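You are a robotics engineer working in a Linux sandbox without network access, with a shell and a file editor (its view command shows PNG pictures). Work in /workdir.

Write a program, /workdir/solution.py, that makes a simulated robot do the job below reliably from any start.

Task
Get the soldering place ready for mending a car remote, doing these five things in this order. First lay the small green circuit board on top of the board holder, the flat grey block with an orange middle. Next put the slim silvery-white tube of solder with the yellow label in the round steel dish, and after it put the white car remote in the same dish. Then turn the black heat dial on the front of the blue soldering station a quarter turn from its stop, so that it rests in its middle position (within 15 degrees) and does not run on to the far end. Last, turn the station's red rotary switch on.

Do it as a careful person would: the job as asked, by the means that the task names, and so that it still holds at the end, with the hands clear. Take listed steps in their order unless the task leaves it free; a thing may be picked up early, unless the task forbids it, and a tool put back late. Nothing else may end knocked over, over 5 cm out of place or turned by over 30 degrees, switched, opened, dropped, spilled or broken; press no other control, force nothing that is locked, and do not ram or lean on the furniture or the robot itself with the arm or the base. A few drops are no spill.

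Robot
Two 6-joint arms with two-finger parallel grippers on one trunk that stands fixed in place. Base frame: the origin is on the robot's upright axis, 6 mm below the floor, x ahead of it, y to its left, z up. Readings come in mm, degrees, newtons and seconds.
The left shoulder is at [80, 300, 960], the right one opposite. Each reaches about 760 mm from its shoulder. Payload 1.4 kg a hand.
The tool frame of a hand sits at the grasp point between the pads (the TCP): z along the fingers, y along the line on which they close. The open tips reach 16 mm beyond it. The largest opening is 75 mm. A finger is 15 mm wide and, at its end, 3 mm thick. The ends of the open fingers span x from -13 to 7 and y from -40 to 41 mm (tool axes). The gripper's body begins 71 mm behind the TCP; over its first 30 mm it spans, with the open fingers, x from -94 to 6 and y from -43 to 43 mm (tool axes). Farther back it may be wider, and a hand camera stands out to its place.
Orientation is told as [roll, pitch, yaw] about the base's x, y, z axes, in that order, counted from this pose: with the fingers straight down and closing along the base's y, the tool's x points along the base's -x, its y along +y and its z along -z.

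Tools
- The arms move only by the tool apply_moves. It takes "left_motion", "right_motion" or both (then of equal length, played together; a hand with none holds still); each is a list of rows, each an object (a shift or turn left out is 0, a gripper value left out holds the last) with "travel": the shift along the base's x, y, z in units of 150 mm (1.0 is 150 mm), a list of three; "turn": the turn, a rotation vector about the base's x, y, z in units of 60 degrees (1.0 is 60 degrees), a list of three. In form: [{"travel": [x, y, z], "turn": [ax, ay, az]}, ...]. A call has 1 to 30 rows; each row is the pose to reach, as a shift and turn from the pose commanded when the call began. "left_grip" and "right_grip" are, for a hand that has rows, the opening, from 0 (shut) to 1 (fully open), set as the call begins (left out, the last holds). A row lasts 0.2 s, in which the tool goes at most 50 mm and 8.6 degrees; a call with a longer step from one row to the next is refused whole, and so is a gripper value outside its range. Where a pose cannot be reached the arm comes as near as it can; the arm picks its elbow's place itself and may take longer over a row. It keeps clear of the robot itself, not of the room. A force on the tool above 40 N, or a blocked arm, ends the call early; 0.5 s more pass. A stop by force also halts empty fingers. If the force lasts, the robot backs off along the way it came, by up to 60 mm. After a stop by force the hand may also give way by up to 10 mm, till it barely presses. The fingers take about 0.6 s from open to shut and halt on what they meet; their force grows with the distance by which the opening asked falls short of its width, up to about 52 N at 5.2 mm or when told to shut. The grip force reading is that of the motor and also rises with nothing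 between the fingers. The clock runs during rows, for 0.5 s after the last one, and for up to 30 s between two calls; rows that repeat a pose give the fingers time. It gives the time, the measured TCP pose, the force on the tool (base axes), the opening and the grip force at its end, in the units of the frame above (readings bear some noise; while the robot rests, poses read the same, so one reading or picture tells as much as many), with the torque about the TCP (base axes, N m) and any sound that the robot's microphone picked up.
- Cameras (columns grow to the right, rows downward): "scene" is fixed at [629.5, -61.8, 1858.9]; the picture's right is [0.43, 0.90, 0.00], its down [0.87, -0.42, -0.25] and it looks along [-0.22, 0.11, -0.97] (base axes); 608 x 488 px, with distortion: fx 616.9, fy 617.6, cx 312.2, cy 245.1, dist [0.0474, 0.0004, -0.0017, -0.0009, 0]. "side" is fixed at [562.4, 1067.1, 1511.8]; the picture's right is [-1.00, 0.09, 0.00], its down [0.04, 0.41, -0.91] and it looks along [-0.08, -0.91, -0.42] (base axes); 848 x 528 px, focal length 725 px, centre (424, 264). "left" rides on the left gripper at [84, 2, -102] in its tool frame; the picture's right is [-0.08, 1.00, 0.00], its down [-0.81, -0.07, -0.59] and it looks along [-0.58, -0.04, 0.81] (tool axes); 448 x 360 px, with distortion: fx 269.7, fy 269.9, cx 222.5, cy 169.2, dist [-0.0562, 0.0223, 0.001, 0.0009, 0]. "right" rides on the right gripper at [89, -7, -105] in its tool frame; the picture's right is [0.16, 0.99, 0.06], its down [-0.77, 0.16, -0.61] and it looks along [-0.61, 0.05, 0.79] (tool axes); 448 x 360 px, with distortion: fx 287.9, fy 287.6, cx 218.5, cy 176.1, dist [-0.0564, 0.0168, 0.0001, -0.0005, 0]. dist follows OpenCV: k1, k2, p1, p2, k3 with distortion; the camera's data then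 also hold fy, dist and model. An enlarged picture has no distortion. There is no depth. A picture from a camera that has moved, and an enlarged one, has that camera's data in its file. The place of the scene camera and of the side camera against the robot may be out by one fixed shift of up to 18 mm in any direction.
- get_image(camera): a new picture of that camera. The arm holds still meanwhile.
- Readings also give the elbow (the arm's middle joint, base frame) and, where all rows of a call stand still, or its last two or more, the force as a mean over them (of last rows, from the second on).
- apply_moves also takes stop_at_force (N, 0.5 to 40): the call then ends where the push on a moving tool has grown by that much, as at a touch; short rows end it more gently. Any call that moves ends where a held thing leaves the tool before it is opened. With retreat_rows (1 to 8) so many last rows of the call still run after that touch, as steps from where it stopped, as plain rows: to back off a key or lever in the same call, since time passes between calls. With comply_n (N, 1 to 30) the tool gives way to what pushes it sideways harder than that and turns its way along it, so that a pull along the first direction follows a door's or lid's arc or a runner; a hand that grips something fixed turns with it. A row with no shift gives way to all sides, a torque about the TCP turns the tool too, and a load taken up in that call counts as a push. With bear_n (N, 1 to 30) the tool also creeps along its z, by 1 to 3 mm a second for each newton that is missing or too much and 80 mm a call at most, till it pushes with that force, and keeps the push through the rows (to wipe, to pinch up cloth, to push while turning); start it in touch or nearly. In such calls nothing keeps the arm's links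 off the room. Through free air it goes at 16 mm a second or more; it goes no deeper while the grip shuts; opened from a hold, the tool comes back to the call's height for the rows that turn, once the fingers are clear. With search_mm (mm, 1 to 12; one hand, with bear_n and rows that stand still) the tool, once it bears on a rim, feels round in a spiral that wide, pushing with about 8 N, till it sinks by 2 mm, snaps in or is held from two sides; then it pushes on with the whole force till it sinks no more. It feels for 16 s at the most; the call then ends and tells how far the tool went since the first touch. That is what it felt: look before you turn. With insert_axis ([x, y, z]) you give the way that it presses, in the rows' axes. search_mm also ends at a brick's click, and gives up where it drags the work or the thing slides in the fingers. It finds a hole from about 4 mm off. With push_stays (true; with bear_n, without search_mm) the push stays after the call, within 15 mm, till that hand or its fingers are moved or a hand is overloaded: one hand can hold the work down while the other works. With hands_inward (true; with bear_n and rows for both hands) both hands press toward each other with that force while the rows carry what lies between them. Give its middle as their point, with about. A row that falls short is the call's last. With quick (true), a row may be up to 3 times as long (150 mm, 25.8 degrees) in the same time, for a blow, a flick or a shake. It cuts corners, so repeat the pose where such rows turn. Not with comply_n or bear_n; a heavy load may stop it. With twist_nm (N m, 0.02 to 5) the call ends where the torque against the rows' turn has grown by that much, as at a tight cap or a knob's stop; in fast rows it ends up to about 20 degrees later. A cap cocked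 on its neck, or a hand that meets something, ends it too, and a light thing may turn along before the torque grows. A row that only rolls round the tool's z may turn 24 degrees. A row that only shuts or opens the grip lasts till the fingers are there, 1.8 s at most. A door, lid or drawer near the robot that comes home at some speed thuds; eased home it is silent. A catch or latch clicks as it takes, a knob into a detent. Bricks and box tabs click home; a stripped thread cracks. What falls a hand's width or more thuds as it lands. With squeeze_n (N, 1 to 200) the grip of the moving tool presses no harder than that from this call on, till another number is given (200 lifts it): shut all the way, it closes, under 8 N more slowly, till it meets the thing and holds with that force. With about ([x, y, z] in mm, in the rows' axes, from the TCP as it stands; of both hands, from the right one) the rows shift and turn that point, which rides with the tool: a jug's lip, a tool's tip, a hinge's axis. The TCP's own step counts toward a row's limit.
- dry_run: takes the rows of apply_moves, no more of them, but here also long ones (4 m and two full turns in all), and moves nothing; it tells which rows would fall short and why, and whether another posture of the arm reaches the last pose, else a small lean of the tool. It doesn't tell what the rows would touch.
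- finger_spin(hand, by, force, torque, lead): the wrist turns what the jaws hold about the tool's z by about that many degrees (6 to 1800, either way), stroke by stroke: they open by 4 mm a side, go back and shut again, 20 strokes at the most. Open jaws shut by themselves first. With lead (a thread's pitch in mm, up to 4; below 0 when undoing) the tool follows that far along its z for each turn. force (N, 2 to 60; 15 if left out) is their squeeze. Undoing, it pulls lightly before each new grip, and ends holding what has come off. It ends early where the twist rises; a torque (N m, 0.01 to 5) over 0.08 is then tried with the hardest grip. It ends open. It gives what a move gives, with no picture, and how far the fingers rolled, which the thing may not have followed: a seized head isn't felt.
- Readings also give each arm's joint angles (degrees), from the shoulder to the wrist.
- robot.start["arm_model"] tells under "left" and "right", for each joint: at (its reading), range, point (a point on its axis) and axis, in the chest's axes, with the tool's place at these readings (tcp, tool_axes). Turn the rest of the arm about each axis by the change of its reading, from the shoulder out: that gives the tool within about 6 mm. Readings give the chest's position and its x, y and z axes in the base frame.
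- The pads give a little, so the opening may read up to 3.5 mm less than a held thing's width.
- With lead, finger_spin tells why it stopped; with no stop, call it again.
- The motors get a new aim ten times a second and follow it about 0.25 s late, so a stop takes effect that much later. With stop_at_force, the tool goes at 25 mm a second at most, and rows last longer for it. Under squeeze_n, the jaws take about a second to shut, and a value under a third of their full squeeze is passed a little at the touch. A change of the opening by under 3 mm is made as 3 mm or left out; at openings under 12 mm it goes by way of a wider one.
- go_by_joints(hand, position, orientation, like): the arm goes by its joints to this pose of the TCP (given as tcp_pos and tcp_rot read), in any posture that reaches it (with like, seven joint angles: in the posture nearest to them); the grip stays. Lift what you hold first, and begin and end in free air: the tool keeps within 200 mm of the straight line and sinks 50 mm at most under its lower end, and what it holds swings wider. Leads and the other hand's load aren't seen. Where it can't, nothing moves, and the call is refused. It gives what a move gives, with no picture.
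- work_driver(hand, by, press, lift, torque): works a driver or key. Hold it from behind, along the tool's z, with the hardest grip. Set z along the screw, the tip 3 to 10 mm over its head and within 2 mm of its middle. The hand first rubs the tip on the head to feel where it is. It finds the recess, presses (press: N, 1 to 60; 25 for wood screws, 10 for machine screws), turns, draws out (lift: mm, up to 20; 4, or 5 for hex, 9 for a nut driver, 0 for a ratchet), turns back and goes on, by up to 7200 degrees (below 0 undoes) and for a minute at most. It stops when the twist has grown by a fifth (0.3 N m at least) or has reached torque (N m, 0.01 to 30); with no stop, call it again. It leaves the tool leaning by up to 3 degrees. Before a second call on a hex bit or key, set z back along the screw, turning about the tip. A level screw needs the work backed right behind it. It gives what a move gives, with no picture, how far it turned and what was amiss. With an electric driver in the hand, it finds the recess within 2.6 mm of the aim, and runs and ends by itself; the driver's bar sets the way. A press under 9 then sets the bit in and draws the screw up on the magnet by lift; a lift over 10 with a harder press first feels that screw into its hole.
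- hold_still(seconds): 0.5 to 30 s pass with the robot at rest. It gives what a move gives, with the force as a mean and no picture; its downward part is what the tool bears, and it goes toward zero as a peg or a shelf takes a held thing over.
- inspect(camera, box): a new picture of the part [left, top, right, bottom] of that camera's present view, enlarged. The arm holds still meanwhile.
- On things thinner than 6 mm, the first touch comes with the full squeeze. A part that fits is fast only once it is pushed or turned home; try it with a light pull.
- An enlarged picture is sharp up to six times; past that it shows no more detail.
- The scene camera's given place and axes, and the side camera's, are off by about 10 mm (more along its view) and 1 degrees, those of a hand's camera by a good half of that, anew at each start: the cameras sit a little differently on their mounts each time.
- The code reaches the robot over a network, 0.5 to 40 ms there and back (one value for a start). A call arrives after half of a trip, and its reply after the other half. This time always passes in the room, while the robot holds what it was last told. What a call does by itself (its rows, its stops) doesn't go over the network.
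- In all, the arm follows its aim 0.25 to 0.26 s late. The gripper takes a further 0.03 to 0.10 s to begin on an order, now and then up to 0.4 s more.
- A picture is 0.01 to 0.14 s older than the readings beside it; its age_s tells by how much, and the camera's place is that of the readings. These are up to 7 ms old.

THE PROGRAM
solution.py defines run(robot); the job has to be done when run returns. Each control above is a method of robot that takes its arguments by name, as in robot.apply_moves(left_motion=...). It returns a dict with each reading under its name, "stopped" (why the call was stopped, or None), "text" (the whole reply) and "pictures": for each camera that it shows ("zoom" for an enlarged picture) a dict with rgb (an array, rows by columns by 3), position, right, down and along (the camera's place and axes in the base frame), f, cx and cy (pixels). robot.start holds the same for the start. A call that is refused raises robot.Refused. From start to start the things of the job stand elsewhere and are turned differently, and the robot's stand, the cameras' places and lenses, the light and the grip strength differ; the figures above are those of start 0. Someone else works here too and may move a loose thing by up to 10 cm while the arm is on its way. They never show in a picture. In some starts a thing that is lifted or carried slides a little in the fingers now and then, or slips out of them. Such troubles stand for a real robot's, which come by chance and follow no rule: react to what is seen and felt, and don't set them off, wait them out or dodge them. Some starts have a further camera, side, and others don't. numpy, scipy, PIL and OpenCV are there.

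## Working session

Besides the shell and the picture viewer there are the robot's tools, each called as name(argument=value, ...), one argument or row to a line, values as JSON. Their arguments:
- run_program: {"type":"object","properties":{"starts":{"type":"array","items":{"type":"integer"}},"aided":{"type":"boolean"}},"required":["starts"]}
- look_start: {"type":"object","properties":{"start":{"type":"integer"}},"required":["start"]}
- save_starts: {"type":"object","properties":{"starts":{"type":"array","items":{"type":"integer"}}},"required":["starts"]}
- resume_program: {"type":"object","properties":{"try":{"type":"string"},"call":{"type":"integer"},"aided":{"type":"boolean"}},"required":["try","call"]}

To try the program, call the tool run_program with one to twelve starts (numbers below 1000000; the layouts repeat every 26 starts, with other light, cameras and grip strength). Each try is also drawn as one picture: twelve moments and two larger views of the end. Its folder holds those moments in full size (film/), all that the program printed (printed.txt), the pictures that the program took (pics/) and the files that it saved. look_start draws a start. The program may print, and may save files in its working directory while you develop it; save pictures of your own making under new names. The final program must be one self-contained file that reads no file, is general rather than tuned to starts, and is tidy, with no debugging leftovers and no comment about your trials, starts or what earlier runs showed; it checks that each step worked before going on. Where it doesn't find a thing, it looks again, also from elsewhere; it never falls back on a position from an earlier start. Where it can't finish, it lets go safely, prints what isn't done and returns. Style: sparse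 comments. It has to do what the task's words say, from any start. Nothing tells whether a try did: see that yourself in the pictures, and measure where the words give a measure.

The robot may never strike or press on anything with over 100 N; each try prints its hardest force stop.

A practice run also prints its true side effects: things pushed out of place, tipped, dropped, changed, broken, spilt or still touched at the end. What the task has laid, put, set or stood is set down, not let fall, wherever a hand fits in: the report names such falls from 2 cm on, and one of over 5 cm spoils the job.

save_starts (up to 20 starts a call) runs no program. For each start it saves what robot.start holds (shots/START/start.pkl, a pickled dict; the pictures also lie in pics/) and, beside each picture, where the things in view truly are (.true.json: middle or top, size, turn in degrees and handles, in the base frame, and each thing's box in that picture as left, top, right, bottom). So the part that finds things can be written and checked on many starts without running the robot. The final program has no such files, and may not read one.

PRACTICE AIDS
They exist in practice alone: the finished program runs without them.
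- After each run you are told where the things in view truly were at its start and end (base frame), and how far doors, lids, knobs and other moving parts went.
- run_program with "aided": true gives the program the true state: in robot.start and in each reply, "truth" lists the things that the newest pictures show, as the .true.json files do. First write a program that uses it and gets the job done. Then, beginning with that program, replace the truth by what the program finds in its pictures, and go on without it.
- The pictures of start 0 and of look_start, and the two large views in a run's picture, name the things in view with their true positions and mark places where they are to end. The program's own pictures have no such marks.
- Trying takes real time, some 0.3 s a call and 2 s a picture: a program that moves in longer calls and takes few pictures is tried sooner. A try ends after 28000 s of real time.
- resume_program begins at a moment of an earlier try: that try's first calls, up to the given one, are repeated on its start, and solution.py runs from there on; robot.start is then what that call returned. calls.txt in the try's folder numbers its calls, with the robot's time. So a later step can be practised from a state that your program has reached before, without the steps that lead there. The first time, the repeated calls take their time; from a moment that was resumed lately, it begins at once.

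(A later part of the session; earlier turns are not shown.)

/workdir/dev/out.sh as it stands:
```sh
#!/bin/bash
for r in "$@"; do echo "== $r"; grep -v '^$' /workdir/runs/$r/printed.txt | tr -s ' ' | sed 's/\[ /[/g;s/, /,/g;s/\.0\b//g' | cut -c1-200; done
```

run_program(
  starts=[149,139,145,151,134,142,144,148,131,133,135,136],
  aided=true,
)

```text
start 149: the program ran to its end; ended at 125 s after 74 calls; force stops 0; side effects: none; picture: runs/021_start149/film.png
truly, at the start (base frame, mm): remote circuit board middle [597.0, -178.0, 910.0], turned -4.0 degrees; board holder middle [596.0, -281.0, 919.0], turned 121.0 degrees; solder dispenser middle [589.0, -45.0, 916.0], turned -32.0 degrees; steel parts dish middle [568.0, 152.0, 931.0], turned 65.0 degrees; car remote middle [498.0, -41.0, 915.0], turned -41.0 degrees; soldering heat dial middle [801.0, 82.0, 938.0], turned to 0.0 degrees (shut 0.0, open 180.0); soldering station switch middle [804.0, 25.0, 938.0], turned to 0.0 degrees (shut 0.0, open 90.0); grimy lock cylinder middle [509.0, 398.0, 924.0], turned 7.0 degrees; service bench pliers drawer middle [649.0, -347.0, 797.0], slid to 0.0 (shut 0.0, open 320.0); grimy lock cylinder middle [611.0, 365.0, 924.0], turned 79.0 degrees; service bench drivers drawer middle [608.0, 397.0, 797.0], slid to 0.0 (shut 0.0, open 320.0); iron rest middle [766.0, -188.0, 937.0], turned -87.0 degrees; soldering iron middle [767.0, -203.0, 957.0], turned -87.0 degrees
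truly, at the end (base frame, mm): remote circuit board middle [492.0, -102.0, 910.0], turned 0.0 degrees; board holder middle [688.0, -308.0, 919.0], turned 121.0 degrees; solder dispenser middle [589.0, -45.0, 916.0], turned -32.0 degrees; steel parts dish middle [568.0, 152.0, 931.0], turned 65.0 degrees; car remote middle [498.0, -41.0, 915.0], turned -41.0 degrees; soldering heat dial middle [801.0, 82.0, 938.0], turned to 0.0 degrees (shut 0.0, open 180.0); soldering station switch middle [804.0, 25.0, 938.0], turned to 0.0 degrees (shut 0.0, open 90.0); grimy lock cylinder middle [509.0, 398.0, 924.0], turned 7.0 degrees; grimy lock cylinder middle [611.0, 365.0, 924.0], turned 79.0 degrees
truly, parts that move: soldering heat dial turns from 0 (shut) to 180 (open) degrees: 0 at the start, 0 to 0 on the way, 0 at the end; soldering station switch turns from 0 (shut) to 90 (open) degrees: 0 at the start, 0 to 0 on the way, 0 at the end; service bench pliers drawer slides from 0 (shut) to 320 (open) mm: 0 at the start, 0 to 0 on the way, 0 at the end; service bench drivers drawer slides from 0 (shut) to 320 (open) mm: 0 at the start, 0 to 0 on the way, 0 at the end; ultrasonic cleaner lid turns from 0 (shut) to 95 (open) degrees: -0 at the start, -0 to -0 on the way, -0 at the end; ultrasonic start key slides from 0 (shut) to 3 (open) mm: -0 at the start, -0 to -0 on the way, -0 at the end

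start 139: the program ran to its end; ended at 675 s after 447 calls; force stops 0; side effects: none; picture: runs/021_start139/film.png
truly, at the start (base frame, mm): remote circuit board middle [451.0, -165.0, 893.0], turned 91.0 degrees; board holder middle [575.0, -315.0, 903.0], turned 161.0 degrees; solder dispenser middle [577.0, -129.0, 899.0], turned -69.0 degrees; steel parts dish middle [642.0, 84.0, 916.0], turned -12.0 degrees; car remote middle [448.0, -23.0, 898.0], turned 81.0 degrees; soldering heat dial middle [781.0, 29.0, 921.0], turned to 0.0 degrees (shut 0.0, open 180.0); soldering station switch middle [779.0, -29.0, 921.0], turned to 0.0 degrees (shut 0.0, open 90.0); grimy lock cylinder middle [513.0, 358.0, 907.0], turned 3.0 degrees; grimy lock cylinder middle [566.0, 294.0, 907.0], turned -20.0 degrees; service bench drivers drawer middle [617.0, 359.0, 781.0], slid to 0.0 (shut 0.0, open 320.0); service bench pliers drawer middle [592.0, -386.0, 781.0], slid to 0.0 (shut 0.0, open 320.0); soldering iron lead middle [657.0, 8.0, 898.0]; iron rest middle [722.0, -238.0, 920.0], turned -92.0 degrees; soldering iron middle [722.0, -253.0, 940.0], turned -92.0 degrees
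truly, at the end (base frame, mm): remote circuit board middle [573.0, -315.0, 913.0], turned -17.0 degrees; board holder middle [575.0, -315.0, 903.0], turned 161.0 degrees; solder dispenser middle [650.0, 85.0, 914.0], turned -64.0 degrees; steel parts dish middle [640.0, 87.0, 913.0], turned -58.0 degrees; car remote middle [621.0, 63.0, 914.0], turned 110.0 degrees; soldering heat dial middle [780.0, 27.0, 921.0], turned to 90.1 degrees (shut 0.0, open 180.0); soldering station switch middle [779.0, -31.0, 921.0], turned to 90.0 degrees (shut 0.0, open 90.0); grimy lock cylinder middle [513.0, 358.0, 907.0], turned 3.0 degrees; ultrasonic start key middle [602.0, 477.0, 961.0], slid to -0.0 (shut 0.0, open 3.0); grimy lock cylinder middle [566.0, 294.0, 907.0], turned -20.0 degrees
truly, parts that move: soldering heat dial turns from 0 (shut) to 180 (open) degrees: 0 at the start, 0 to 90.2 on the way, 90.1 at the end; soldering station switch turns from 0 (shut) to 90 (open) degrees: 0 at the start, 0 to 90 on the way, 90 at the end; service bench drivers drawer slides from 0 (shut) to 320 (open) mm: 0 at the start, 0 to 0 on the way, 0 at the end; service bench pliers drawer slides from 0 (shut) to 320 (open) mm: 0 at the start, 0 to 0 on the way, 0 at the end; ultrasonic start key slides from 0 (shut) to 3 (open) mm: -0 at the start, -0 to -0 on the way, -0 at the end; ultrasonic cleaner lid turns from 0 (shut) to 95 (open) degrees: -0 at the start, -0 to -0 on the way, -0 at the end; shell one drawer slides from 0 (shut) to 110 (open) mm: 0 at the start, 0 to 0 on the way, 0 at the end; shell two drawer slides from 0 (shut) to 110 (open) mm: 0 at the start, 0 to 0 on the way, 0 at the end

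start 145: the program ran to its end; ended at 514 s after 325 calls; force stops 0; side effects: none; picture: runs/021_start145/film.png
truly, at the start (base frame, mm): remote circuit board middle [482.0, -56.0, 908.0], turned 29.0 degrees; board holder middle [491.0, -267.0, 917.0], turned -127.0 degrees; solder dispenser middle [621.0, -41.0, 914.0], turned -47.0 degrees; steel parts dish middle [543.0, 167.0, 927.0], turned 87.0 degrees; car remote middle [477.0, 42.0, 913.0], turned -20.0 degrees; soldering heat dial middle [804.0, 54.0, 936.0], turned to 0.0 degrees (shut 0.0, open 180.0); soldering station switch middle [799.0, -4.0, 936.0], turned to 0.0 degrees (shut 0.0, open 90.0); grimy lock cylinder middle [542.0, 396.0, 922.0], turned 7.0 degrees; grimy lock cylinder middle [676.0, 310.0, 922.0], turned 79.0 degrees; service bench drivers drawer middle [656.0, 392.0, 795.0], slid to 0.0 (shut 0.0, open 320.0); service bench pliers drawer middle [594.0, -351.0, 795.0], slid to 0.0 (shut 0.0, open 320.0); ultrasonic start key middle [647.0, 510.0, 976.0], slid to -0.0 (shut 0.0, open 3.0); soldering iron lead middle [689.0, 46.0, 913.0]; iron rest middle [732.0, -209.0, 935.0], turned -95.0 degrees; soldering iron middle [731.0, -224.0, 955.0], turned -95.0 degrees
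truly, at the end (base frame, mm): remote circuit board middle [489.0, -270.0, 928.0], turned 53.0 degrees; board holder middle [491.0, -267.0, 917.0], turned -127.0 degrees; solder dispenser middle [549.0, 182.0, 928.0], turned -7.0 degrees; steel parts dish middle [542.0, 172.0, 927.0], turned 83.0 degrees; car remote middle [541.0, 146.0, 927.0], turned -3.0 degrees; soldering heat dial middle [803.0, 63.0, 936.0], turned to 90.1 degrees (shut 0.0, open 180.0); soldering station switch middle [789.0, 6.0, 936.0], turned to 88.9 degrees (shut 0.0, open 90.0); grimy lock cylinder middle [542.0, 396.0, 922.0], turned 7.0 degrees; ultrasonic start key middle [647.0, 510.0, 976.0], slid to -0.0 (shut 0.0, open 3.0)
truly, parts that move: soldering heat dial turns from 0 (shut) to 180 (open) degrees: 0 at the start, 0 to 93.5 on the way, 90.1 at the end; soldering station switch turns from 0 (shut) to 90 (open) degrees: 0 at the start, 0 to 88.9 on the way, 88.9 at the end; service bench drivers drawer slides from 0 (shut) to 320 (open) mm: 0 at the start, 0 to 0 on the way, 0 at the end; service bench pliers drawer slides from 0 (shut) to 320 (open) mm: 0 at the start, 0 to 0 on the way, 0 at the end; ultrasonic start key slides from 0 (shut) to 3 (open) mm: -0 at the start, -0 to -0 on the way, -0 at the end; ultrasonic cleaner lid turns from 0 (shut) to 95 (open) degrees: -0 at the start, -0 to -0 on the way, -0 at the end; shell one drawer slides from 0 (shut) to 110 (open) mm: 0 at the start, 0 to 0 on the way, 0 at the end

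start 151: the program ran to its end; ended at 446 s after 285 calls; force stops 0; side effects: board doesn't lie flat; picture: runs/021_start151/film.png
truly, at the start (base frame, mm): remote circuit board middle [456.0, -135.0, 892.0], turned 20.0 degrees; board holder middle [500.0, -230.0, 901.0], turned -85.0 degrees; solder dispenser middle [497.0, -44.0, 899.0], turned -41.0 degrees; steel parts dish middle [667.0, 201.0, 915.0], turned -73.0 degrees; car remote middle [469.0, 43.0, 898.0], turned 173.0 degrees; soldering heat dial middle [770.0, 112.0, 921.0], turned to 0.0 degrees (shut 0.0, open 180.0); soldering station switch middle [775.0, 54.0, 921.0], turned to 0.0 degrees (shut 0.0, open 90.0); grimy lock cylinder middle [522.0, 424.0, 907.0], turned -12.0 degrees; service bench pliers drawer middle [629.0, -322.0, 780.0], slid to 0.0 (shut 0.0, open 320.0); grimy lock cylinder middle [560.0, 353.0, 907.0], turned 19.0 degrees; service bench drivers drawer middle [569.0, 421.0, 780.0], slid to 0.0 (shut 0.0, open 320.0); ultrasonic start key middle [541.0, 537.0, 961.0], slid to -0.0 (shut 0.0, open 3.0); iron rest middle [742.0, -159.0, 920.0], turned -85.0 degrees; soldering iron middle [743.0, -174.0, 940.0], turned -85.0 degrees; soldering iron lead middle [656.0, 82.0, 898.0]
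truly, at the end (base frame, mm): remote circuit board middle [499.0, -231.0, 912.0], turned -85.0 degrees; board holder middle [500.0, -230.0, 901.0], turned -85.0 degrees; solder dispenser middle [675.0, 243.0, 914.0], turned -18.0 degrees; steel parts dish middle [666.0, 228.0, 914.0], turned -76.0 degrees; car remote middle [663.0, 206.0, 914.0], turned 166.0 degrees; soldering heat dial middle [769.0, 107.0, 921.0], turned to 89.0 degrees (shut 0.0, open 180.0); soldering station switch middle [774.0, 49.0, 921.0], turned to 89.9 degrees (shut 0.0, open 90.0); ultrasonic start key middle [541.0, 537.0, 961.0], slid to -0.0 (shut 0.0, open 3.0); grimy lock cylinder middle [522.0, 424.0, 907.0], turned -12.0 degrees; grimy lock cylinder middle [560.0, 353.0, 907.0], turned 19.0 degrees; sponge middle [455.0, 781.0, 907.0]; service bench drivers drawer middle [569.0, 421.0, 780.0], slid to 0.0 (shut 0.0, open 320.0); ultrasonic cleaner lid middle [654.0, 606.0, 1045.0], turned to -0.0 degrees (shut 0.0, open 95.0)
truly, parts that move: soldering heat dial turns from 0 (shut) to 180 (open) degrees: 0 at the start, 0 to 90.4 on the way, 89 at the end; soldering station switch turns from 0 (shut) to 90 (open) degrees: 0 at the start, 0 to 89.9 on the way, 89.9 at the end; service bench pliers drawer slides from 0 (shut) to 320 (open) mm: 0 at the start, 0 to 0 on the way, 0 at the end; service bench drivers drawer slides from 0 (shut) to 320 (open) mm: 0 at the start, 0 to 0 on the way, 0 at the end; ultrasonic start key slides from 0 (shut) to 3 (open) mm: -0 at the start, -0 to -0 on the way, -0 at the end; ultrasonic cleaner lid turns from 0 (shut) to 95 (open) degrees: -0 at the start, -0 to -0 on the way, -0 at the end; shell three drawer slides from 0 (shut) to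 110 (open) mm: 0 at the start, 0 to 0 on the way, 0 at the end; shell two drawer slides from 0 (shut) to 110 (open) mm: 0 at the start, 0 to 0 on the way, 0 at the end

start 134: the program ran to its end; ended at 469 s after 285 calls; force stops 0; side effects: none; picture: runs/021_start134/film.png
truly, at the start (base frame, mm): remote circuit board middle [424.0, -105.0, 906.0], turned 81.0 degrees; board holder middle [492.0, -327.0, 915.0], turned 89.0 degrees; solder dispenser middle [527.0, -136.0, 912.0], turned 2.0 degrees; steel parts dish middle [603.0, 69.0, 927.0], turned -51.0 degrees; car remote middle [415.0, 33.0, 911.0], turned 146.0 degrees; soldering heat dial middle [730.0, 25.0, 934.0], turned to 0.0 degrees (shut 0.0, open 180.0); soldering station switch middle [729.0, -33.0, 934.0], turned to 0.0 degrees (shut 0.0, open 90.0); grimy lock cylinder middle [500.0, 254.0, 920.0], turned -55.0 degrees; grimy lock cylinder middle [556.0, 219.0, 920.0], turned 22.0 degrees; service bench drivers drawer middle [561.0, 353.0, 794.0], slid to 0.0 (shut 0.0, open 320.0); service bench pliers drawer middle [548.0, -392.0, 794.0], slid to 0.0 (shut 0.0, open 320.0); ultrasonic start key middle [543.0, 470.0, 974.0], slid to -0.0 (shut 0.0, open 3.0); iron rest middle [675.0, -242.0, 933.0], turned -91.0 degrees; soldering iron middle [675.0, -257.0, 953.0], turned -91.0 degrees; soldering iron lead middle [619.0, 15.0, 911.0]
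truly, at the end (base frame, mm): remote circuit board middle [492.0, -328.0, 924.0], turned 89.0 degrees; board holder middle [492.0, -327.0, 915.0], turned 89.0 degrees; solder dispenser middle [611.0, 57.0, 929.0], turned 25.0 degrees; steel parts dish middle [604.0, 68.0, 929.0], turned -54.0 degrees; car remote middle [602.0, 97.0, 932.0], turned -167.0 degrees; soldering heat dial middle [730.0, 24.0, 934.0], turned to 91.0 degrees (shut 0.0, open 180.0); soldering station switch middle [730.0, -34.0, 934.0], turned to 90.0 degrees (shut 0.0, open 90.0); ultrasonic start key middle [543.0, 470.0, 974.0], slid to -0.0 (shut 0.0, open 3.0); grimy lock cylinder middle [500.0, 254.0, 920.0], turned -55.0 degrees; service bench pliers drawer middle [548.0, -392.0, 794.0], slid to 0.0 (shut 0.0, open 320.0); ultrasonic cleaner lid middle [663.0, 528.0, 1059.0], turned to -0.0 degrees (shut 0.0, open 95.0); service bench drivers drawer middle [561.0, 353.0, 794.0], slid to 0.0 (shut 0.0, open 320.0); grimy lock cylinder middle [556.0, 219.0, 920.0], turned 22.0 degrees
truly, parts that move: soldering heat dial turns from 0 (shut) to 180 (open) degrees: 0 at the start, 0 to 180 on the way, 91 at the end; soldering station switch turns from 0 (shut) to 90 (open) degrees: 0 at the start, 0 to 90 on the way, 90 at the end; service bench drivers drawer slides from 0 (shut) to 320 (open) mm: 0 at the start, 0 to 0 on the way, 0 at the end; service bench pliers drawer slides from 0 (shut) to 320 (open) mm: 0 at the start, 0 to 0 on the way, 0 at the end; ultrasonic start key slides from 0 (shut) to 3 (open) mm: -0 at the start, -0 to -0 on the way, -0 at the end; ultrasonic cleaner lid turns from 0 (shut) to 95 (open) degrees: -0 at the start, -0 to -0 on the way, -0 at the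 end; strike five drawer slides from 0 (shut) to 110 (open) mm: 0 at the start, 0 to 0 on the way, 0 at the end; shell three drawer slides from 0 (shut) to 110 (open) mm: 0 at the start, 0 to 0 on the way, 0 at the end

start 142: the program ran to its end; ended at 501 s after 305 calls; force stops 0; side effects: none; picture: runs/021_start142/film.png
truly, at the start (base frame, mm): remote circuit board middle [427.0, -289.0, 897.0], turned -165.0 degrees; board holder middle [514.0, -408.0, 907.0], turned 68.0 degrees; solder dispenser middle [575.0, -215.0, 904.0], turned -75.0 degrees; steel parts dish middle [558.0, -30.0, 917.0], turned -100.0 degrees; car remote middle [422.0, 90.0, 902.0], turned 0.0 degrees; soldering heat dial middle [731.0, -8.0, 926.0], turned to 0.0 degrees (shut 0.0, open 180.0); soldering station switch middle [728.0, -66.0, 926.0], turned to 0.0 degrees (shut 0.0, open 90.0); service bench drivers drawer middle [573.0, 325.0, 785.0], slid to 0.0 (shut 0.0, open 320.0); service bench pliers drawer middle [534.0, -419.0, 785.0], slid to 0.0 (shut 0.0, open 320.0); drill press guard middle [542.0, -833.0, 1001.0], turned to 0.0 degrees (shut 0.0, open 110.0); soldering iron lead middle [613.0, -21.0, 903.0]
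truly, at the end (base frame, mm): remote circuit board middle [515.0, -409.0, 919.0], turned 68.0 degrees; board holder middle [514.0, -408.0, 907.0], turned 68.0 degrees; solder dispenser middle [561.0, -20.0, 921.0], turned -25.0 degrees; steel parts dish middle [555.0, -24.0, 920.0], turned -110.0 degrees; car remote middle [547.0, -58.0, 918.0], turned -9.0 degrees; soldering heat dial middle [703.0, -23.0, 926.0], turned to 90.5 degrees (shut 0.0, open 180.0); soldering station switch middle [704.0, -81.0, 926.0], turned to 90.0 degrees (shut 0.0, open 90.0); service bench pliers drawer middle [534.0, -419.0, 785.0], slid to 0.0 (shut 0.0, open 320.0)
truly, parts that move: soldering heat dial turns from 0 (shut) to 180 (open) degrees: 0 at the start, 0 to 180 on the way, 90.5 at the end; soldering station switch turns from 0 (shut) to 90 (open) degrees: 0 at the start, 0 to 90 on the way, 90 at the end; service bench drivers drawer slides from 0 (shut) to 320 (open) mm: 0 at the start, 0 to 0 on the way, 0 at the end; service bench pliers drawer slides from 0 (shut) to 320 (open) mm: 0 at the start, 0 to 0 on the way, 0 at the end; drill press guard turns from 0 (shut) to 110 (open) degrees: 0 at the start, 0 to 0 on the way, 0 at the end; ultrasonic cleaner lid turns from 0 (shut) to 95 (open) degrees: -0 at the start, -0 to -0 on the way, -0 at the end; drill press chuck turns from 0 (shut) to 360 (open) degrees: 0 at the start, 0 to 0 on the way, 0 at the end; drill press switch turns from 0 (shut) to 90 (open) degrees: 0 at the start, 0 to 0 on the way, 0 at the end

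start 144: the program ran to its end; ended at 369 s after 223 calls; force stops 0; side effects: none; picture: runs/021_start144/film.png
truly, at the start (base frame, mm): remote circuit board middle [426.0, -251.0, 907.0], turned -95.0 degrees; board holder middle [502.0, -320.0, 916.0], turned -22.0 degrees; solder dispenser middle [500.0, -149.0, 913.0], turned 143.0 degrees; steel parts dish middle [554.0, 62.0, 926.0], turned 177.0 degrees; car remote middle [430.0, 26.0, 912.0], turned -23.0 degrees; soldering heat dial middle [719.0, 48.0, 935.0], turned to 0.0 degrees (shut 0.0, open 180.0); soldering station switch middle [719.0, -10.0, 935.0], turned to 0.0 degrees (shut 0.0, open 90.0); grimy lock cylinder middle [423.0, 382.0, 921.0], turned 47.0 degrees; grimy lock cylinder middle [554.0, 279.0, 921.0], turned 7.0 degrees; service bench drivers drawer middle [540.0, 371.0, 795.0], slid to 0.0 (shut 0.0, open 320.0); service bench pliers drawer middle [547.0, -374.0, 795.0], slid to 0.0 (shut 0.0, open 320.0); iron rest middle [671.0, -220.0, 934.0], turned -89.0 degrees; soldering iron middle [671.0, -235.0, 954.0], turned -89.0 degrees; soldering iron lead middle [602.0, 31.0, 912.0]; ultrasonic cleaner lid middle [637.0, 550.0, 1060.0], turned to -0.0 degrees (shut 0.0, open 95.0)
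truly, at the end (base frame, mm): remote circuit board middle [502.0, -320.0, 925.0], turned 157.0 degrees; board holder middle [502.0, -320.0, 916.0], turned -22.0 degrees; solder dispenser middle [562.0, 68.0, 930.0], turned 118.0 degrees; steel parts dish middle [552.0, 58.0, 930.0], turned 174.0 degrees; car remote middle [533.0, 45.0, 932.0], turned -57.0 degrees; soldering heat dial middle [719.0, 48.0, 935.0], turned to 89.1 degrees (shut 0.0, open 180.0); soldering station switch middle [719.0, -10.0, 935.0], turned to 90.0 degrees (shut 0.0, open 90.0); grimy lock cylinder middle [423.0, 382.0, 921.0], turned 47.0 degrees; sponge middle [452.0, 738.0, 922.0]; grimy lock cylinder middle [554.0, 279.0, 921.0], turned 7.0 degrees; ultrasonic cleaner lid middle [637.0, 550.0, 1060.0], turned to -0.0 degrees (shut 0.0, open 95.0); service bench pliers drawer middle [547.0, -374.0, 795.0], slid to 0.0 (shut 0.0, open 320.0)
truly, parts that move: soldering heat dial turns from 0 (shut) to 180 (open) degrees: 0 at the start, 0 to 89.1 on the way, 89.1 at the end; soldering station switch turns from 0 (shut) to 90 (open) degrees: 0 at the start, 0 to 90 on the way, 90 at the end; service bench drivers drawer slides from 0 (shut) to 320 (open) mm: 0 at the start, 0 to 0 on the way, 0 at the end; service bench pliers drawer slides from 0 (shut) to 320 (open) mm: 0 at the start, 0 to 0 on the way, 0 at the end; ultrasonic cleaner lid turns from 0 (shut) to 95 (open) degrees: -0 at the start, -0 to -0 on the way, -0 at the end; ultrasonic start key slides from 0 (shut) to 3 (open) mm: -0 at the start, -0 to -0 on the way, -0 at the end; shell three drawer slides from 0 (shut) to 110 (open) mm: 0 at the start, 0 to 0 on the way, 0 at the end; strike five drawer slides from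 0 (shut) to 110 (open) mm: 0 at the start, 0 to 0 on the way, 0 at the end

start 148: the program ran to its end; ended at 398 s after 256 calls; force stops 0; side effects: none; picture: runs/021_start148/film.png
truly, at the start (base frame, mm): remote circuit board middle [479.0, 9.0, 902.0], turned -17.0 degrees; board holder middle [582.0, -256.0, 912.0], turned 55.0 degrees; solder dispenser middle [580.0, -2.0, 909.0], turned -23.0 degrees; steel parts dish middle [621.0, 259.0, 925.0], turned 129.0 degrees; car remote middle [480.0, 103.0, 908.0], turned 115.0 degrees; soldering heat dial middle [768.0, 220.0, 931.0], turned to 0.0 degrees (shut 0.0, open 180.0); soldering station switch middle [773.0, 163.0, 931.0], turned to 0.0 degrees (shut 0.0, open 90.0); service bench pliers drawer middle [631.0, -214.0, 790.0], slid to 0.0 (shut 0.0, open 320.0); grimy lock cylinder middle [535.0, 479.0, 917.0], turned 21.0 degrees; grimy lock cylinder middle [606.0, 440.0, 917.0], turned -10.0 degrees; service bench drivers drawer middle [564.0, 528.0, 790.0], slid to 0.0 (shut 0.0, open 320.0); soldering iron lead middle [652.0, 187.0, 908.0]; ultrasonic start key middle [534.0, 643.0, 971.0], slid to -0.0 (shut 0.0, open 3.0); iron rest middle [742.0, -51.0, 930.0], turned -85.0 degrees; soldering iron middle [743.0, -66.0, 950.0], turned -85.0 degrees
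truly, at the end (base frame, mm): remote circuit board middle [581.0, -257.0, 923.0], turned 55.0 degrees; board holder middle [582.0, -256.0, 912.0], turned 55.0 degrees; solder dispenser middle [626.0, 278.0, 924.0], turned -2.0 degrees; steel parts dish middle [620.0, 273.0, 923.0], turned 127.0 degrees; car remote middle [634.0, 248.0, 923.0], turned -177.0 degrees; soldering heat dial middle [768.0, 218.0, 931.0], turned to 90.4 degrees (shut 0.0, open 180.0); soldering station switch middle [774.0, 161.0, 931.0], turned to 90.0 degrees (shut 0.0, open 90.0); grimy lock cylinder middle [535.0, 479.0, 917.0], turned 21.0 degrees; ultrasonic start key middle [534.0, 643.0, 971.0], slid to -0.0 (shut 0.0, open 3.0); grimy lock cylinder middle [606.0, 440.0, 917.0], turned -10.0 degrees
truly, parts that move: soldering heat dial turns from 0 (shut) to 180 (open) degrees: 0 at the start, 0 to 90.4 on the way, 90.4 at the end; soldering station switch turns from 0 (shut) to 90 (open) degrees: 0 at the start, 0 to 90 on the way, 90 at the end; service bench pliers drawer slides from 0 (shut) to 320 (open) mm: 0 at the start, 0 to 0 on the way, 0 at the end; service bench drivers drawer slides from 0 (shut) to 320 (open) mm: 0 at the start, 0 to 0 on the way, 0 at the end; ultrasonic start key slides from 0 (shut) to 3 (open) mm: -0 at the start, -0 to -0 on the way, -0 at the end; drill press guard turns from 0 (shut) to 110 (open) degrees: 0 at the start, 0 to 0 on the way, 0 at the end; drill press chuck turns from 0 (shut) to 360 (open) degrees: 0 at the start, 0 to 0 on the way, 0 at the end; ultrasonic cleaner lid turns from 0 (shut) to 95 (open) degrees: -0 at the start, -0 to -0 on the way, -0 at the end

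start 131: the program ran to its end; ended at 347 s after 217 calls; force stops 0; side effects: none; picture: runs/021_start131/film.png
truly, at the start (base frame, mm): remote circuit board middle [413.0, -120.0, 895.0], turned -157.0 degrees; board holder middle [438.0, -243.0, 905.0], turned 87.0 degrees; solder dispenser middle [582.0, -24.0, 902.0], turned 29.0 degrees; steel parts dish middle [543.0, 255.0, 918.0], turned 39.0 degrees; car remote middle [388.0, 201.0, 900.0], turned 55.0 degrees; soldering heat dial middle [700.0, 175.0, 924.0], turned to 0.0 degrees (shut 0.0, open 180.0); soldering station switch middle [704.0, 117.0, 924.0], turned to 0.0 degrees (shut 0.0, open 90.0); grimy lock cylinder middle [440.0, 414.0, 910.0], turned 85.0 degrees; service bench pliers drawer middle [554.0, -257.0, 783.0], slid to 0.0 (shut 0.0, open 320.0); grimy lock cylinder middle [427.0, 491.0, 910.0], turned -14.0 degrees; soldering iron lead middle [587.0, 151.0, 901.0]; service bench drivers drawer middle [502.0, 487.0, 783.0], slid to 0.0 (shut 0.0, open 320.0); iron rest middle [668.0, -96.0, 923.0], turned -86.0 degrees; soldering iron middle [669.0, -111.0, 943.0], turned -86.0 degrees
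truly, at the end (base frame, mm): remote circuit board middle [437.0, -244.0, 916.0], turned 88.0 degrees; board holder middle [438.0, -243.0, 905.0], turned 87.0 degrees; solder dispenser middle [560.0, 291.0, 919.0], turned 78.0 degrees; steel parts dish middle [545.0, 289.0, 918.0], turned 38.0 degrees; car remote middle [518.0, 294.0, 916.0], turned 77.0 degrees; soldering heat dial middle [700.0, 175.0, 924.0], turned to 90.0 degrees (shut 0.0, open 180.0); soldering station switch middle [704.0, 117.0, 924.0], turned to 88.2 degrees (shut 0.0, open 90.0); grimy lock cylinder middle [427.0, 491.0, 910.0], turned -14.0 degrees; grimy lock cylinder middle [440.0, 414.0, 910.0], turned 85.0 degrees; ultrasonic cleaner lid middle [588.0, 670.0, 1048.0], turned to -0.0 degrees (shut 0.0, open 95.0); drill press guard middle [612.0, -667.0, 999.0], turned to 0.0 degrees (shut 0.0, open 110.0)
truly, parts that move: soldering heat dial turns from 0 (shut) to 180 (open) degrees: 0 at the start, 0 to 90 on the way, 90 at the end; soldering station switch turns from 0 (shut) to 90 (open) degrees: 0 at the start, 0 to 88.2 on the way, 88.2 at the end; service bench pliers drawer slides from 0 (shut) to 320 (open) mm: 0 at the start, 0 to 0 on the way, 0 at the end; service bench drivers drawer slides from 0 (shut) to 320 (open) mm: 0 at the start, 0 to 0 on the way, 0 at the end; ultrasonic cleaner lid turns from 0 (shut) to 95 (open) degrees: -0 at the start, -0 to -0 on the way, -0 at the end; drill press guard turns from 0 (shut) to 110 (open) degrees: 0 at the start, 0 to 0 on the way, 0 at the end; shell one drawer slides from 0 (shut) to 110 (open) mm: 0 at the start, 0 to 0 on the way, 0 at the end; drill press chuck turns from 0 (shut) to 360 (open) degrees: 0 at the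 start, 0 to 0 on the way, 0 at the end

start 133: the program ran to its end; ended at 444 s after 281 calls; force stops 0; side effects: none; picture: runs/021_start133/film.png
truly, at the start (base frame, mm): remote circuit board middle [409.0, 50.0, 901.0], turned 109.0 degrees; board holder middle [578.0, -173.0, 910.0], turned -78.0 degrees; solder dispenser middle [542.0, -26.0, 907.0], turned 96.0 degrees; steel parts dish middle [588.0, 249.0, 924.0], turned 79.0 degrees; car remote middle [424.0, 116.0, 906.0], turned 102.0 degrees; soldering heat dial middle [708.0, 169.0, 929.0], turned to 0.0 degrees (shut 0.0, open 180.0); soldering station switch middle [713.0, 111.0, 929.0], turned to 0.0 degrees (shut 0.0, open 90.0); grimy lock cylinder middle [440.0, 391.0, 915.0], turned 49.0 degrees; grimy lock cylinder middle [467.0, 464.0, 915.0], turned 35.0 degrees; service bench pliers drawer middle [565.0, -264.0, 788.0], slid to 0.0 (shut 0.0, open 320.0); service bench drivers drawer middle [509.0, 479.0, 788.0], slid to 0.0 (shut 0.0, open 320.0); soldering iron lead middle [600.0, 146.0, 906.0]; iron rest middle [678.0, -102.0, 928.0], turned -86.0 degrees; soldering iron middle [680.0, -117.0, 948.0], turned -86.0 degrees
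truly, at the end (base frame, mm): remote circuit board middle [579.0, -171.0, 920.0], turned 102.0 degrees; board holder middle [578.0, -173.0, 910.0], turned -78.0 degrees; solder dispenser middle [613.0, 298.0, 923.0], turned 147.0 degrees; steel parts dish middle [606.0, 281.0, 923.0], turned 75.0 degrees; car remote middle [594.0, 263.0, 924.0], turned 149.0 degrees; soldering heat dial middle [708.0, 169.0, 929.0], turned to 89.6 degrees (shut 0.0, open 180.0); soldering station switch middle [712.0, 111.0, 929.0], turned to 89.7 degrees (shut 0.0, open 90.0); grimy lock cylinder middle [440.0, 391.0, 915.0], turned 49.0 degrees; grimy lock cylinder middle [467.0, 464.0, 915.0], turned 35.0 degrees; ultrasonic cleaner lid middle [594.0, 664.0, 1054.0], turned to -0.0 degrees (shut 0.0, open 95.0); drill press guard middle [626.0, -673.0, 1004.0], turned to 0.0 degrees (shut 0.0, open 110.0)
truly, parts that move: soldering heat dial turns from 0 (shut) to 180 (open) degrees: 0 at the start, 0 to 89.6 on the way, 89.6 at the end; soldering station switch turns from 0 (shut) to 90 (open) degrees: 0 at the start, 0 to 89.7 on the way, 89.7 at the end; service bench pliers drawer slides from 0 (shut) to 320 (open) mm: 0 at the start, 0 to 0 on the way, 0 at the end; service bench drivers drawer slides from 0 (shut) to 320 (open) mm: 0 at the start, 0 to 0 on the way, 0 at the end; ultrasonic cleaner lid turns from 0 (shut) to 95 (open) degrees: -0 at the start, -0 to -0 on the way, -0 at the end; drill press guard turns from 0 (shut) to 110 (open) degrees: 0 at the start, 0 to 0 on the way, 0 at the end; drill press chuck turns from 0 (shut) to 360 (open) degrees: 0 at the start, 0 to 0 on the way, 0 at the end; shell one drawer slides from 0 (shut) to 110 (open) mm: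 0 at the start, 0 to 0 on the way, 0 at the end

start 135: the program ran to its end; ended at 309 s after 197 calls; force stops 0; side effects: none; picture: runs/021_start135/film.png
truly, at the start (base frame, mm): remote circuit board middle [379.0, -99.0, 894.0], turned 35.0 degrees; board holder middle [439.0, -383.0, 903.0], turned 47.0 degrees; solder dispenser middle [482.0, -127.0, 900.0], turned -18.0 degrees; steel parts dish middle [424.0, 161.0, 913.0], turned 86.0 degrees; car remote middle [401.0, 28.0, 899.0], turned 64.0 degrees; soldering heat dial middle [697.0, 49.0, 922.0], turned to 0.0 degrees (shut 0.0, open 180.0); soldering station switch middle [691.0, -9.0, 922.0], turned to 0.0 degrees (shut 0.0, open 90.0); grimy lock cylinder middle [479.0, 336.0, 908.0], turned 25.0 degrees; grimy lock cylinder middle [567.0, 323.0, 908.0], turned -13.0 degrees; ultrasonic start key middle [546.0, 508.0, 962.0], slid to -0.0 (shut 0.0, open 3.0); service bench drivers drawer middle [554.0, 389.0, 782.0], slid to 0.0 (shut 0.0, open 320.0); service bench pliers drawer middle [481.0, -352.0, 782.0], slid to 0.0 (shut 0.0, open 320.0); drill press guard middle [469.0, -766.0, 997.0], turned to 0.0 degrees (shut 0.0, open 110.0); soldering iron lead middle [583.0, 52.0, 899.0]; drill press chuck middle [525.0, -766.0, 1115.0], turned to 0.0 degrees (shut 0.0, open 360.0); ultrasonic cleaner lid middle [670.0, 556.0, 1047.0], turned to -0.0 degrees (shut 0.0, open 95.0)
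truly, at the end (base frame, mm): remote circuit board middle [437.0, -383.0, 912.0], turned 47.0 degrees; board holder middle [439.0, -383.0, 903.0], turned 47.0 degrees; solder dispenser middle [429.0, 152.0, 914.0], turned 30.0 degrees; steel parts dish middle [424.0, 161.0, 913.0], turned 86.0 degrees; car remote middle [413.0, 190.0, 913.0], turned -149.0 degrees; soldering heat dial middle [697.0, 49.0, 922.0], turned to 89.4 degrees (shut 0.0, open 180.0); soldering station switch middle [691.0, -9.0, 922.0], turned to 88.8 degrees (shut 0.0, open 90.0); grimy lock cylinder middle [479.0, 336.0, 908.0], turned 25.0 degrees; drill press guard middle [469.0, -766.0, 997.0], turned to 0.0 degrees (shut 0.0, open 110.0); service bench pliers drawer middle [481.0, -352.0, 782.0], slid to 0.0 (shut 0.0, open 320.0); grimy lock cylinder middle [567.0, 323.0, 908.0], turned -13.0 degrees; drill press chuck middle [525.0, -766.0, 1115.0], turned to 0.0 degrees (shut 0.0, open 360.0); service bench drivers drawer middle [554.0, 389.0, 782.0], slid to 0.0 (shut 0.0, open 320.0)
truly, parts that move: soldering heat dial turns from 0 (shut) to 180 (open) degrees: 0 at the start, 0 to 89.4 on the way, 89.4 at the end; soldering station switch turns from 0 (shut) to 90 (open) degrees: 0 at the start, 0 to 88.8 on the way, 88.8 at the end; ultrasonic start key slides from 0 (shut) to 3 (open) mm: -0 at the start, -0 to -0 on the way, -0 at the end; service bench drivers drawer slides from 0 (shut) to 320 (open) mm: 0 at the start, 0 to 0 on the way, 0 at the end; service bench pliers drawer slides from 0 (shut) to 320 (open) mm: 0 at the start, 0 to 0 on the way, 0 at the end; drill press guard turns from 0 (shut) to 110 (open) degrees: 0 at the start, 0 to 0 on the way, 0 at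 the end; drill press chuck turns from 0 (shut) to 360 (open) degrees: 0 at the start, 0 to 0 on the way, 0 at the end; ultrasonic cleaner lid turns from 0 (shut) to 95 (open) degrees: -0 at the start, -0 to -0 on the way, -0 at the end

start 136: the program ran to its end; ended at 297 s after 189 calls; force stops 0; side effects: none; picture: runs/021_start136/film.png
truly, at the start (base frame, mm): remote circuit board middle [513.0, -200.0, 894.0], turned -52.0 degrees; board holder middle [462.0, -349.0, 904.0], turned -133.0 degrees; solder dispenser middle [539.0, -101.0, 901.0], turned -1.0 degrees; steel parts dish middle [452.0, 51.0, 915.0], turned 153.0 degrees; car remote middle [412.0, -116.0, 899.0], turned 29.0 degrees; soldering heat dial middle [724.0, 19.0, 923.0], turned to 0.0 degrees (shut 0.0, open 180.0); soldering station switch middle [721.0, -39.0, 923.0], turned to 0.0 degrees (shut 0.0, open 90.0); grimy lock cylinder middle [528.0, 342.0, 909.0], turned 17.0 degrees; grimy lock cylinder middle [560.0, 233.0, 909.0], turned 83.0 degrees; service bench pliers drawer middle [526.0, -391.0, 782.0], slid to 0.0 (shut 0.0, open 320.0); service bench drivers drawer middle [567.0, 353.0, 782.0], slid to 0.0 (shut 0.0, open 320.0); iron rest middle [660.0, -246.0, 922.0], turned -93.0 degrees; soldering iron middle [659.0, -261.0, 942.0], turned -93.0 degrees; soldering iron lead middle [606.0, 8.0, 900.0]
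truly, at the end (base frame, mm): remote circuit board middle [461.0, -351.0, 915.0], turned 47.0 degrees; board holder middle [462.0, -349.0, 904.0], turned -133.0 degrees; solder dispenser middle [459.0, 41.0, 916.0], turned 28.0 degrees; steel parts dish middle [452.0, 51.0, 915.0], turned 153.0 degrees; car remote middle [438.0, 71.0, 914.0], turned 29.0 degrees; soldering heat dial middle [724.0, 19.0, 923.0], turned to 89.9 degrees (shut 0.0, open 180.0); soldering station switch middle [721.0, -39.0, 923.0], turned to 90.0 degrees (shut 0.0, open 90.0); grimy lock cylinder middle [528.0, 342.0, 909.0], turned 17.0 degrees; service bench pliers drawer middle [526.0, -391.0, 782.0], slid to 0.0 (shut 0.0, open 320.0); drill press guard middle [533.0, -805.0, 998.0], turned to 0.0 degrees (shut 0.0, open 110.0); grimy lock cylinder middle [560.0, 233.0, 909.0], turned 83.0 degrees
truly, parts that move: soldering heat dial turns from 0 (shut) to 180 (open) degrees: 0 at the start, 0 to 89.9 on the way, 89.9 at the end; soldering station switch turns from 0 (shut) to 90 (open) degrees: 0 at the start, 0 to 90 on the way, 90 at the end; service bench pliers drawer slides from 0 (shut) to 320 (open) mm: 0 at the start, 0 to 0 on the way, 0 at the end; service bench drivers drawer slides from 0 (shut) to 320 (open) mm: 0 at the start, 0 to 0 on the way, 0 at the end; ultrasonic cleaner lid turns from 0 (shut) to 95 (open) degrees: -0 at the start, -0 to -0 on the way, -0 at the end; drill press guard turns from 0 (shut) to 110 (open) degrees: 0 at the start, 0 to 0 on the way, 0 at the end; ultrasonic start key slides from 0 (shut) to 3 (open) mm: -0 at the start, -0 to -0 on the way, -0 at the end; shell two drawer slides from 0 (shut) to 110 (open) mm: 0 at the start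, 0 to 0 on the way, 0 at the end
```

```bash
cd /workdir; cp dev/sol.py data/sol_021.py; for r in 134 142; do dev/out.sh 021_start$r | sed -n '/checkpoint 3/,/checkpoint 5/p' | grep -v 'haul\|confirm\|carry cost\|travel lift\|fit steel' | cut -c1-150; done
```

```text
checkpoint 3 129
 displaced [0. -0.] [-1. -0.] [739. 46. 935.] 2 [(0,[740,25,934],-1),(0,[739,-33,934],-1)]
room 403 [-113. 65. 0.] [0. 0. 0.]
shift steel dish [-113. 65. 0.] cost 0
 strayed [0.02 1.23 -1.66 1.34 -0.28 -0.5 ]
 shut 4.5 [1.5 -0.2 0.3]
 displaced [-109. 67.] [-1. -1.] [739. 46. 935.] 2 [(0,[740,25,934],-1),(0,[739,-33,934],-1)]
room 226 [0. 0. 0.] [0. 0. 0.]
 stroke left heat dial ends 87 [(10,21),(5,18),(0,16),(0,18),(0,21),(0,24),(0,27)]
 sight heat dial [0.2 0.6 1.7] -0 [0.79 0.85]
 sight heat dial [-0.4 1.7 -0. ] 0 [0.79 -0.03]
 settle [1.2 -1.1 4.9]
 sight heat dial [-0.3 0.8 -0.7] 191 [0.82 -0.77]
 pinched 27.9 [0.1 0. 0.8]
 !! 172 heard: click
 worked 9.6 [-1.7 0.6 5.9] [1.3 -0.2 -1. ]
 !! 174 heard: click
 sight heat dial [0.5 -4.5 2.1] 179 [0.81 0.88]
 displaced [-109. 68.] [-1. -2.] [739. 44. 935.] 2 [(180,[740,23,934],0),(0,[740,-35,934],0)]
room 345 [-20. 0. 0.] [0. 0. 0.]
shift steel dish [-20. 0. 0.] cost 0
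 shut 5.1 [1.7 -0.1 -2.3]
 displaced [-125. 70.] [-1. -2.] [739. 44. 935.] 2 [(180,[740,23,934],0),(0,[740,-35,934],0)]
room 212 [0. 0. 0.] [0. 0. 0.]
 stroke left heat dial 66 [(-20,31),(-20,31),(-20,30),(-20,28),(-20,25),(-20,24),(-20,22),(-20,21),(-20,19),(-20,18),(-20,18)]
 sight heat dial [0. 2. -0.6] 180 [0.79 0.87]
 sight heat dial [0. 1.9 -1.2] 179 [0.86 0.83]
 settle [0. 1.4 4. ]
 sight heat dial [0. 1.9 1.5] 179 [0.88 0.68]
 settle [0.1 -1.1 -7. ]
 pinched 7.5 [0.7 -1.1 -4.1]
 !! 218 heard: click
 worked 6.9 [-7.9 -6.6 -1.8] [0.2 1.5 -2.7]
 sight heat dial [0. -2. -1.3] 90 [0.8 0.88]
 displaced [-125. 70.] [-1. -2.] [739. 44. 935.] 2 [(91.1,[740,23,934],0),(0,[740,-35,934],0)]
checkpoint 4 230
 displaced [-125. 70.] [-1. -2.] [739. 44. 935.] 2 [(91.1,[740,23,934],0),(0,[740,-35,934],0)]
room 146 [0. 0. 0.] [0. 0. 0.]
 stroke left red switch ends 146 [(0,24),(-5,21),(-5,18),(-5,18),(-5,19),(-10,22),(-15,25)]
 sight red switch [-0.2 2. 0.7] -1 [0.89 0.95]
 sight red switch [-0.4 2.4 0.2] -0 [0.89 0.93]
 settle [0.5 -1.2 4. ]
 sight red switch [-0. -0.1 -0.5] -0 [0.89 0.89]
 pinched 36.3 [1.2 1.4 -0.6]
 worked 32.4 [2.4 1. 1.2] [0. -0.9 0. ]
 !! 250 heard: click
 sight red switch [0.2 -2.9 1.6] 91 [0.69 0.94]
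 displaced [-125. 70.] [-1. -1.] [739. 44. 935.] 2 [(91,[740,24,934],-1),(90,[739,-34,934],-1)]
checkpoint 5 260
checkpoint 3 135
 displaced [-0. 0.] [0. 1.] [734. 4. 931.] -2 [(0,[741,-9,926],-3),(0,[738,-67,926],-3)]
room 294 [-113. 65. 0.] [0. 0. 0.]
shift steel dish [-113. 65. 0.] cost 0
 shut 3.4 [4.1 -0.9 2. ]
 displaced [-101. 64.] [0. 1.] [734. 4. 931.] -2 [(0,[741,-9,926],-3),(0,[738,-67,926],-3)]
room 162 [0. 0. 0.] [0. 0. 0.]
 stroke left heat dial ends 102 [(10,21),(5,18),(0,18),(-5,19),(-5,22),(-5,25),(-5,28)]
 sight heat dial [-0. -0.4 -0.3] -1 [0.8 0.88]
 sight heat dial [-0.3 1. -0.9] -1 [0.79 -0.33]
 sight heat dial [-0.2 0.8 -0.1] 181 [0.83 -0.48]
 pinched 27.4 [-0.5 -1.7 1.3]
 !! 176 heard: click
 worked 8.2 [-2.3 -1.8 8.7] [0.7 -0.5 -1. ]
 !! 178 heard: click
 sight heat dial [0.1 -4.1 2.1] 178 [0.83 0.89]
 displaced [-101. 63.] [0. 0.] [734. 3. 931.] -2 [(180,[741,-10,926],-2),(0,[738,-68,926],-2)]
room 216 [0. 0. 0.] [-30. -5. -0.]
 stroke right red switch 48 [(5,31),(5,31),(5,33),(5,34)]
 sight red switch [0. 2.2 -0.2] 0 [0.93 0.88]
 sight red switch [0. 0.5 -0.1] 0 [0.91 0.74]
 sight red switch [0. -0.2 -1.5] 1 [0.61 -0.39]
 settle [0.7 0.3 14.4]
 sight red switch [-0. -4.4 0.2] 89 [0.39 -0.12]
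 sight red switch [0. -4.8 -1.2] 109 [0.11 -0. ]
 settle [0.4 -0.8 9.8]
 sight red switch [-0. -5. 0.9] 90 [0.32 -0.07]
 settle [-1.7 -0.5 -7.7]
 pinched 9.8 [-2. 1. -16.]
 worked 9.4 [1.6 -1.1 -11.5] [-0.3 -2.7 -0.4]
 sight red switch [0.1 -2.1 3.2] 2 [0.9 0.78]
 displaced [-101. 63.] [-25. -10.] [707. -9. 931.] 0 [(180,[714,-21,926],0),(0.3,[713,-79,926],0)]
room 82 [0. 0. 0.] [0. 0. 0.]
 stroke right heat dial 21 [(10,31),(10,30),(5,28),(5,25),(0,22),(0,21),(0,19),(0,18),(0,18),(0,18)]
 match right False [0.58 0.46 2463. ] None
 sight heat dial [-0. -0.1 -0.5] 180 [0.74 0.98]
 sight heat dial [-0. 0.2 -0.2] 182 [0.81 0.94]
 settle [1.2 1.4 5.8]
 sight heat dial [-0. 0.2 -1.7] 182 [0.81 0.88]
 pinched 8.8 [0.3 1.3 0.2]
 worked 9.4 [-1.4 0.3 0.3] [0.7 -0.3 -0.8]
 !! 247 heard: click
 sight heat dial [-0.1 1.9 1.3] 90 [0.66 0.94]
 displaced [-101. 63.] [-25. -10.] [707. -9. 931.] 1 [(90.6,[713,-22,926],0),(0.3,[713,-80,926],0)]
checkpoint 4 257
 displaced [-101. 63.] [-25. -10.] [707. -9. 931.] 1 [(90.6,[713,-22,926],0),(0.3,[713,-80,926],0)]
room 60 [0. 0. 0.] [0. 0. 0.]
 stroke right red switch ends 60 [(-10,18),(-10,16),(-5,16),(-5,16),(0,18),(0,21),(0,24),(5,27),(5,28)]
 match right False [0.39 0.48 5201. ] None
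 sight red switch [-0. 0.3 -0.1] 1 [0.91 0.89]
 sight red switch [-0.1 0.3 -1. ] 1 [0.91 0.81]
 sight red switch [0. -0.4 -0.2] 1 [0.89 0.87]
 pinched 34.1 [-1. 1.3 0.8]
 worked 33 [-2.9 -0.7 0. ] [-0.6 0.3 -0.5]
 !! 274 heard: click
 sight red switch [0. 1. 1.6] 90 [0.81 0.83]
 displaced [-101. 63.] [-25. -11.] [707. -10. 931.] 1 [(90.5,[713,-23,926],1),(90,[714,-81,926],1)]
checkpoint 5 284
```

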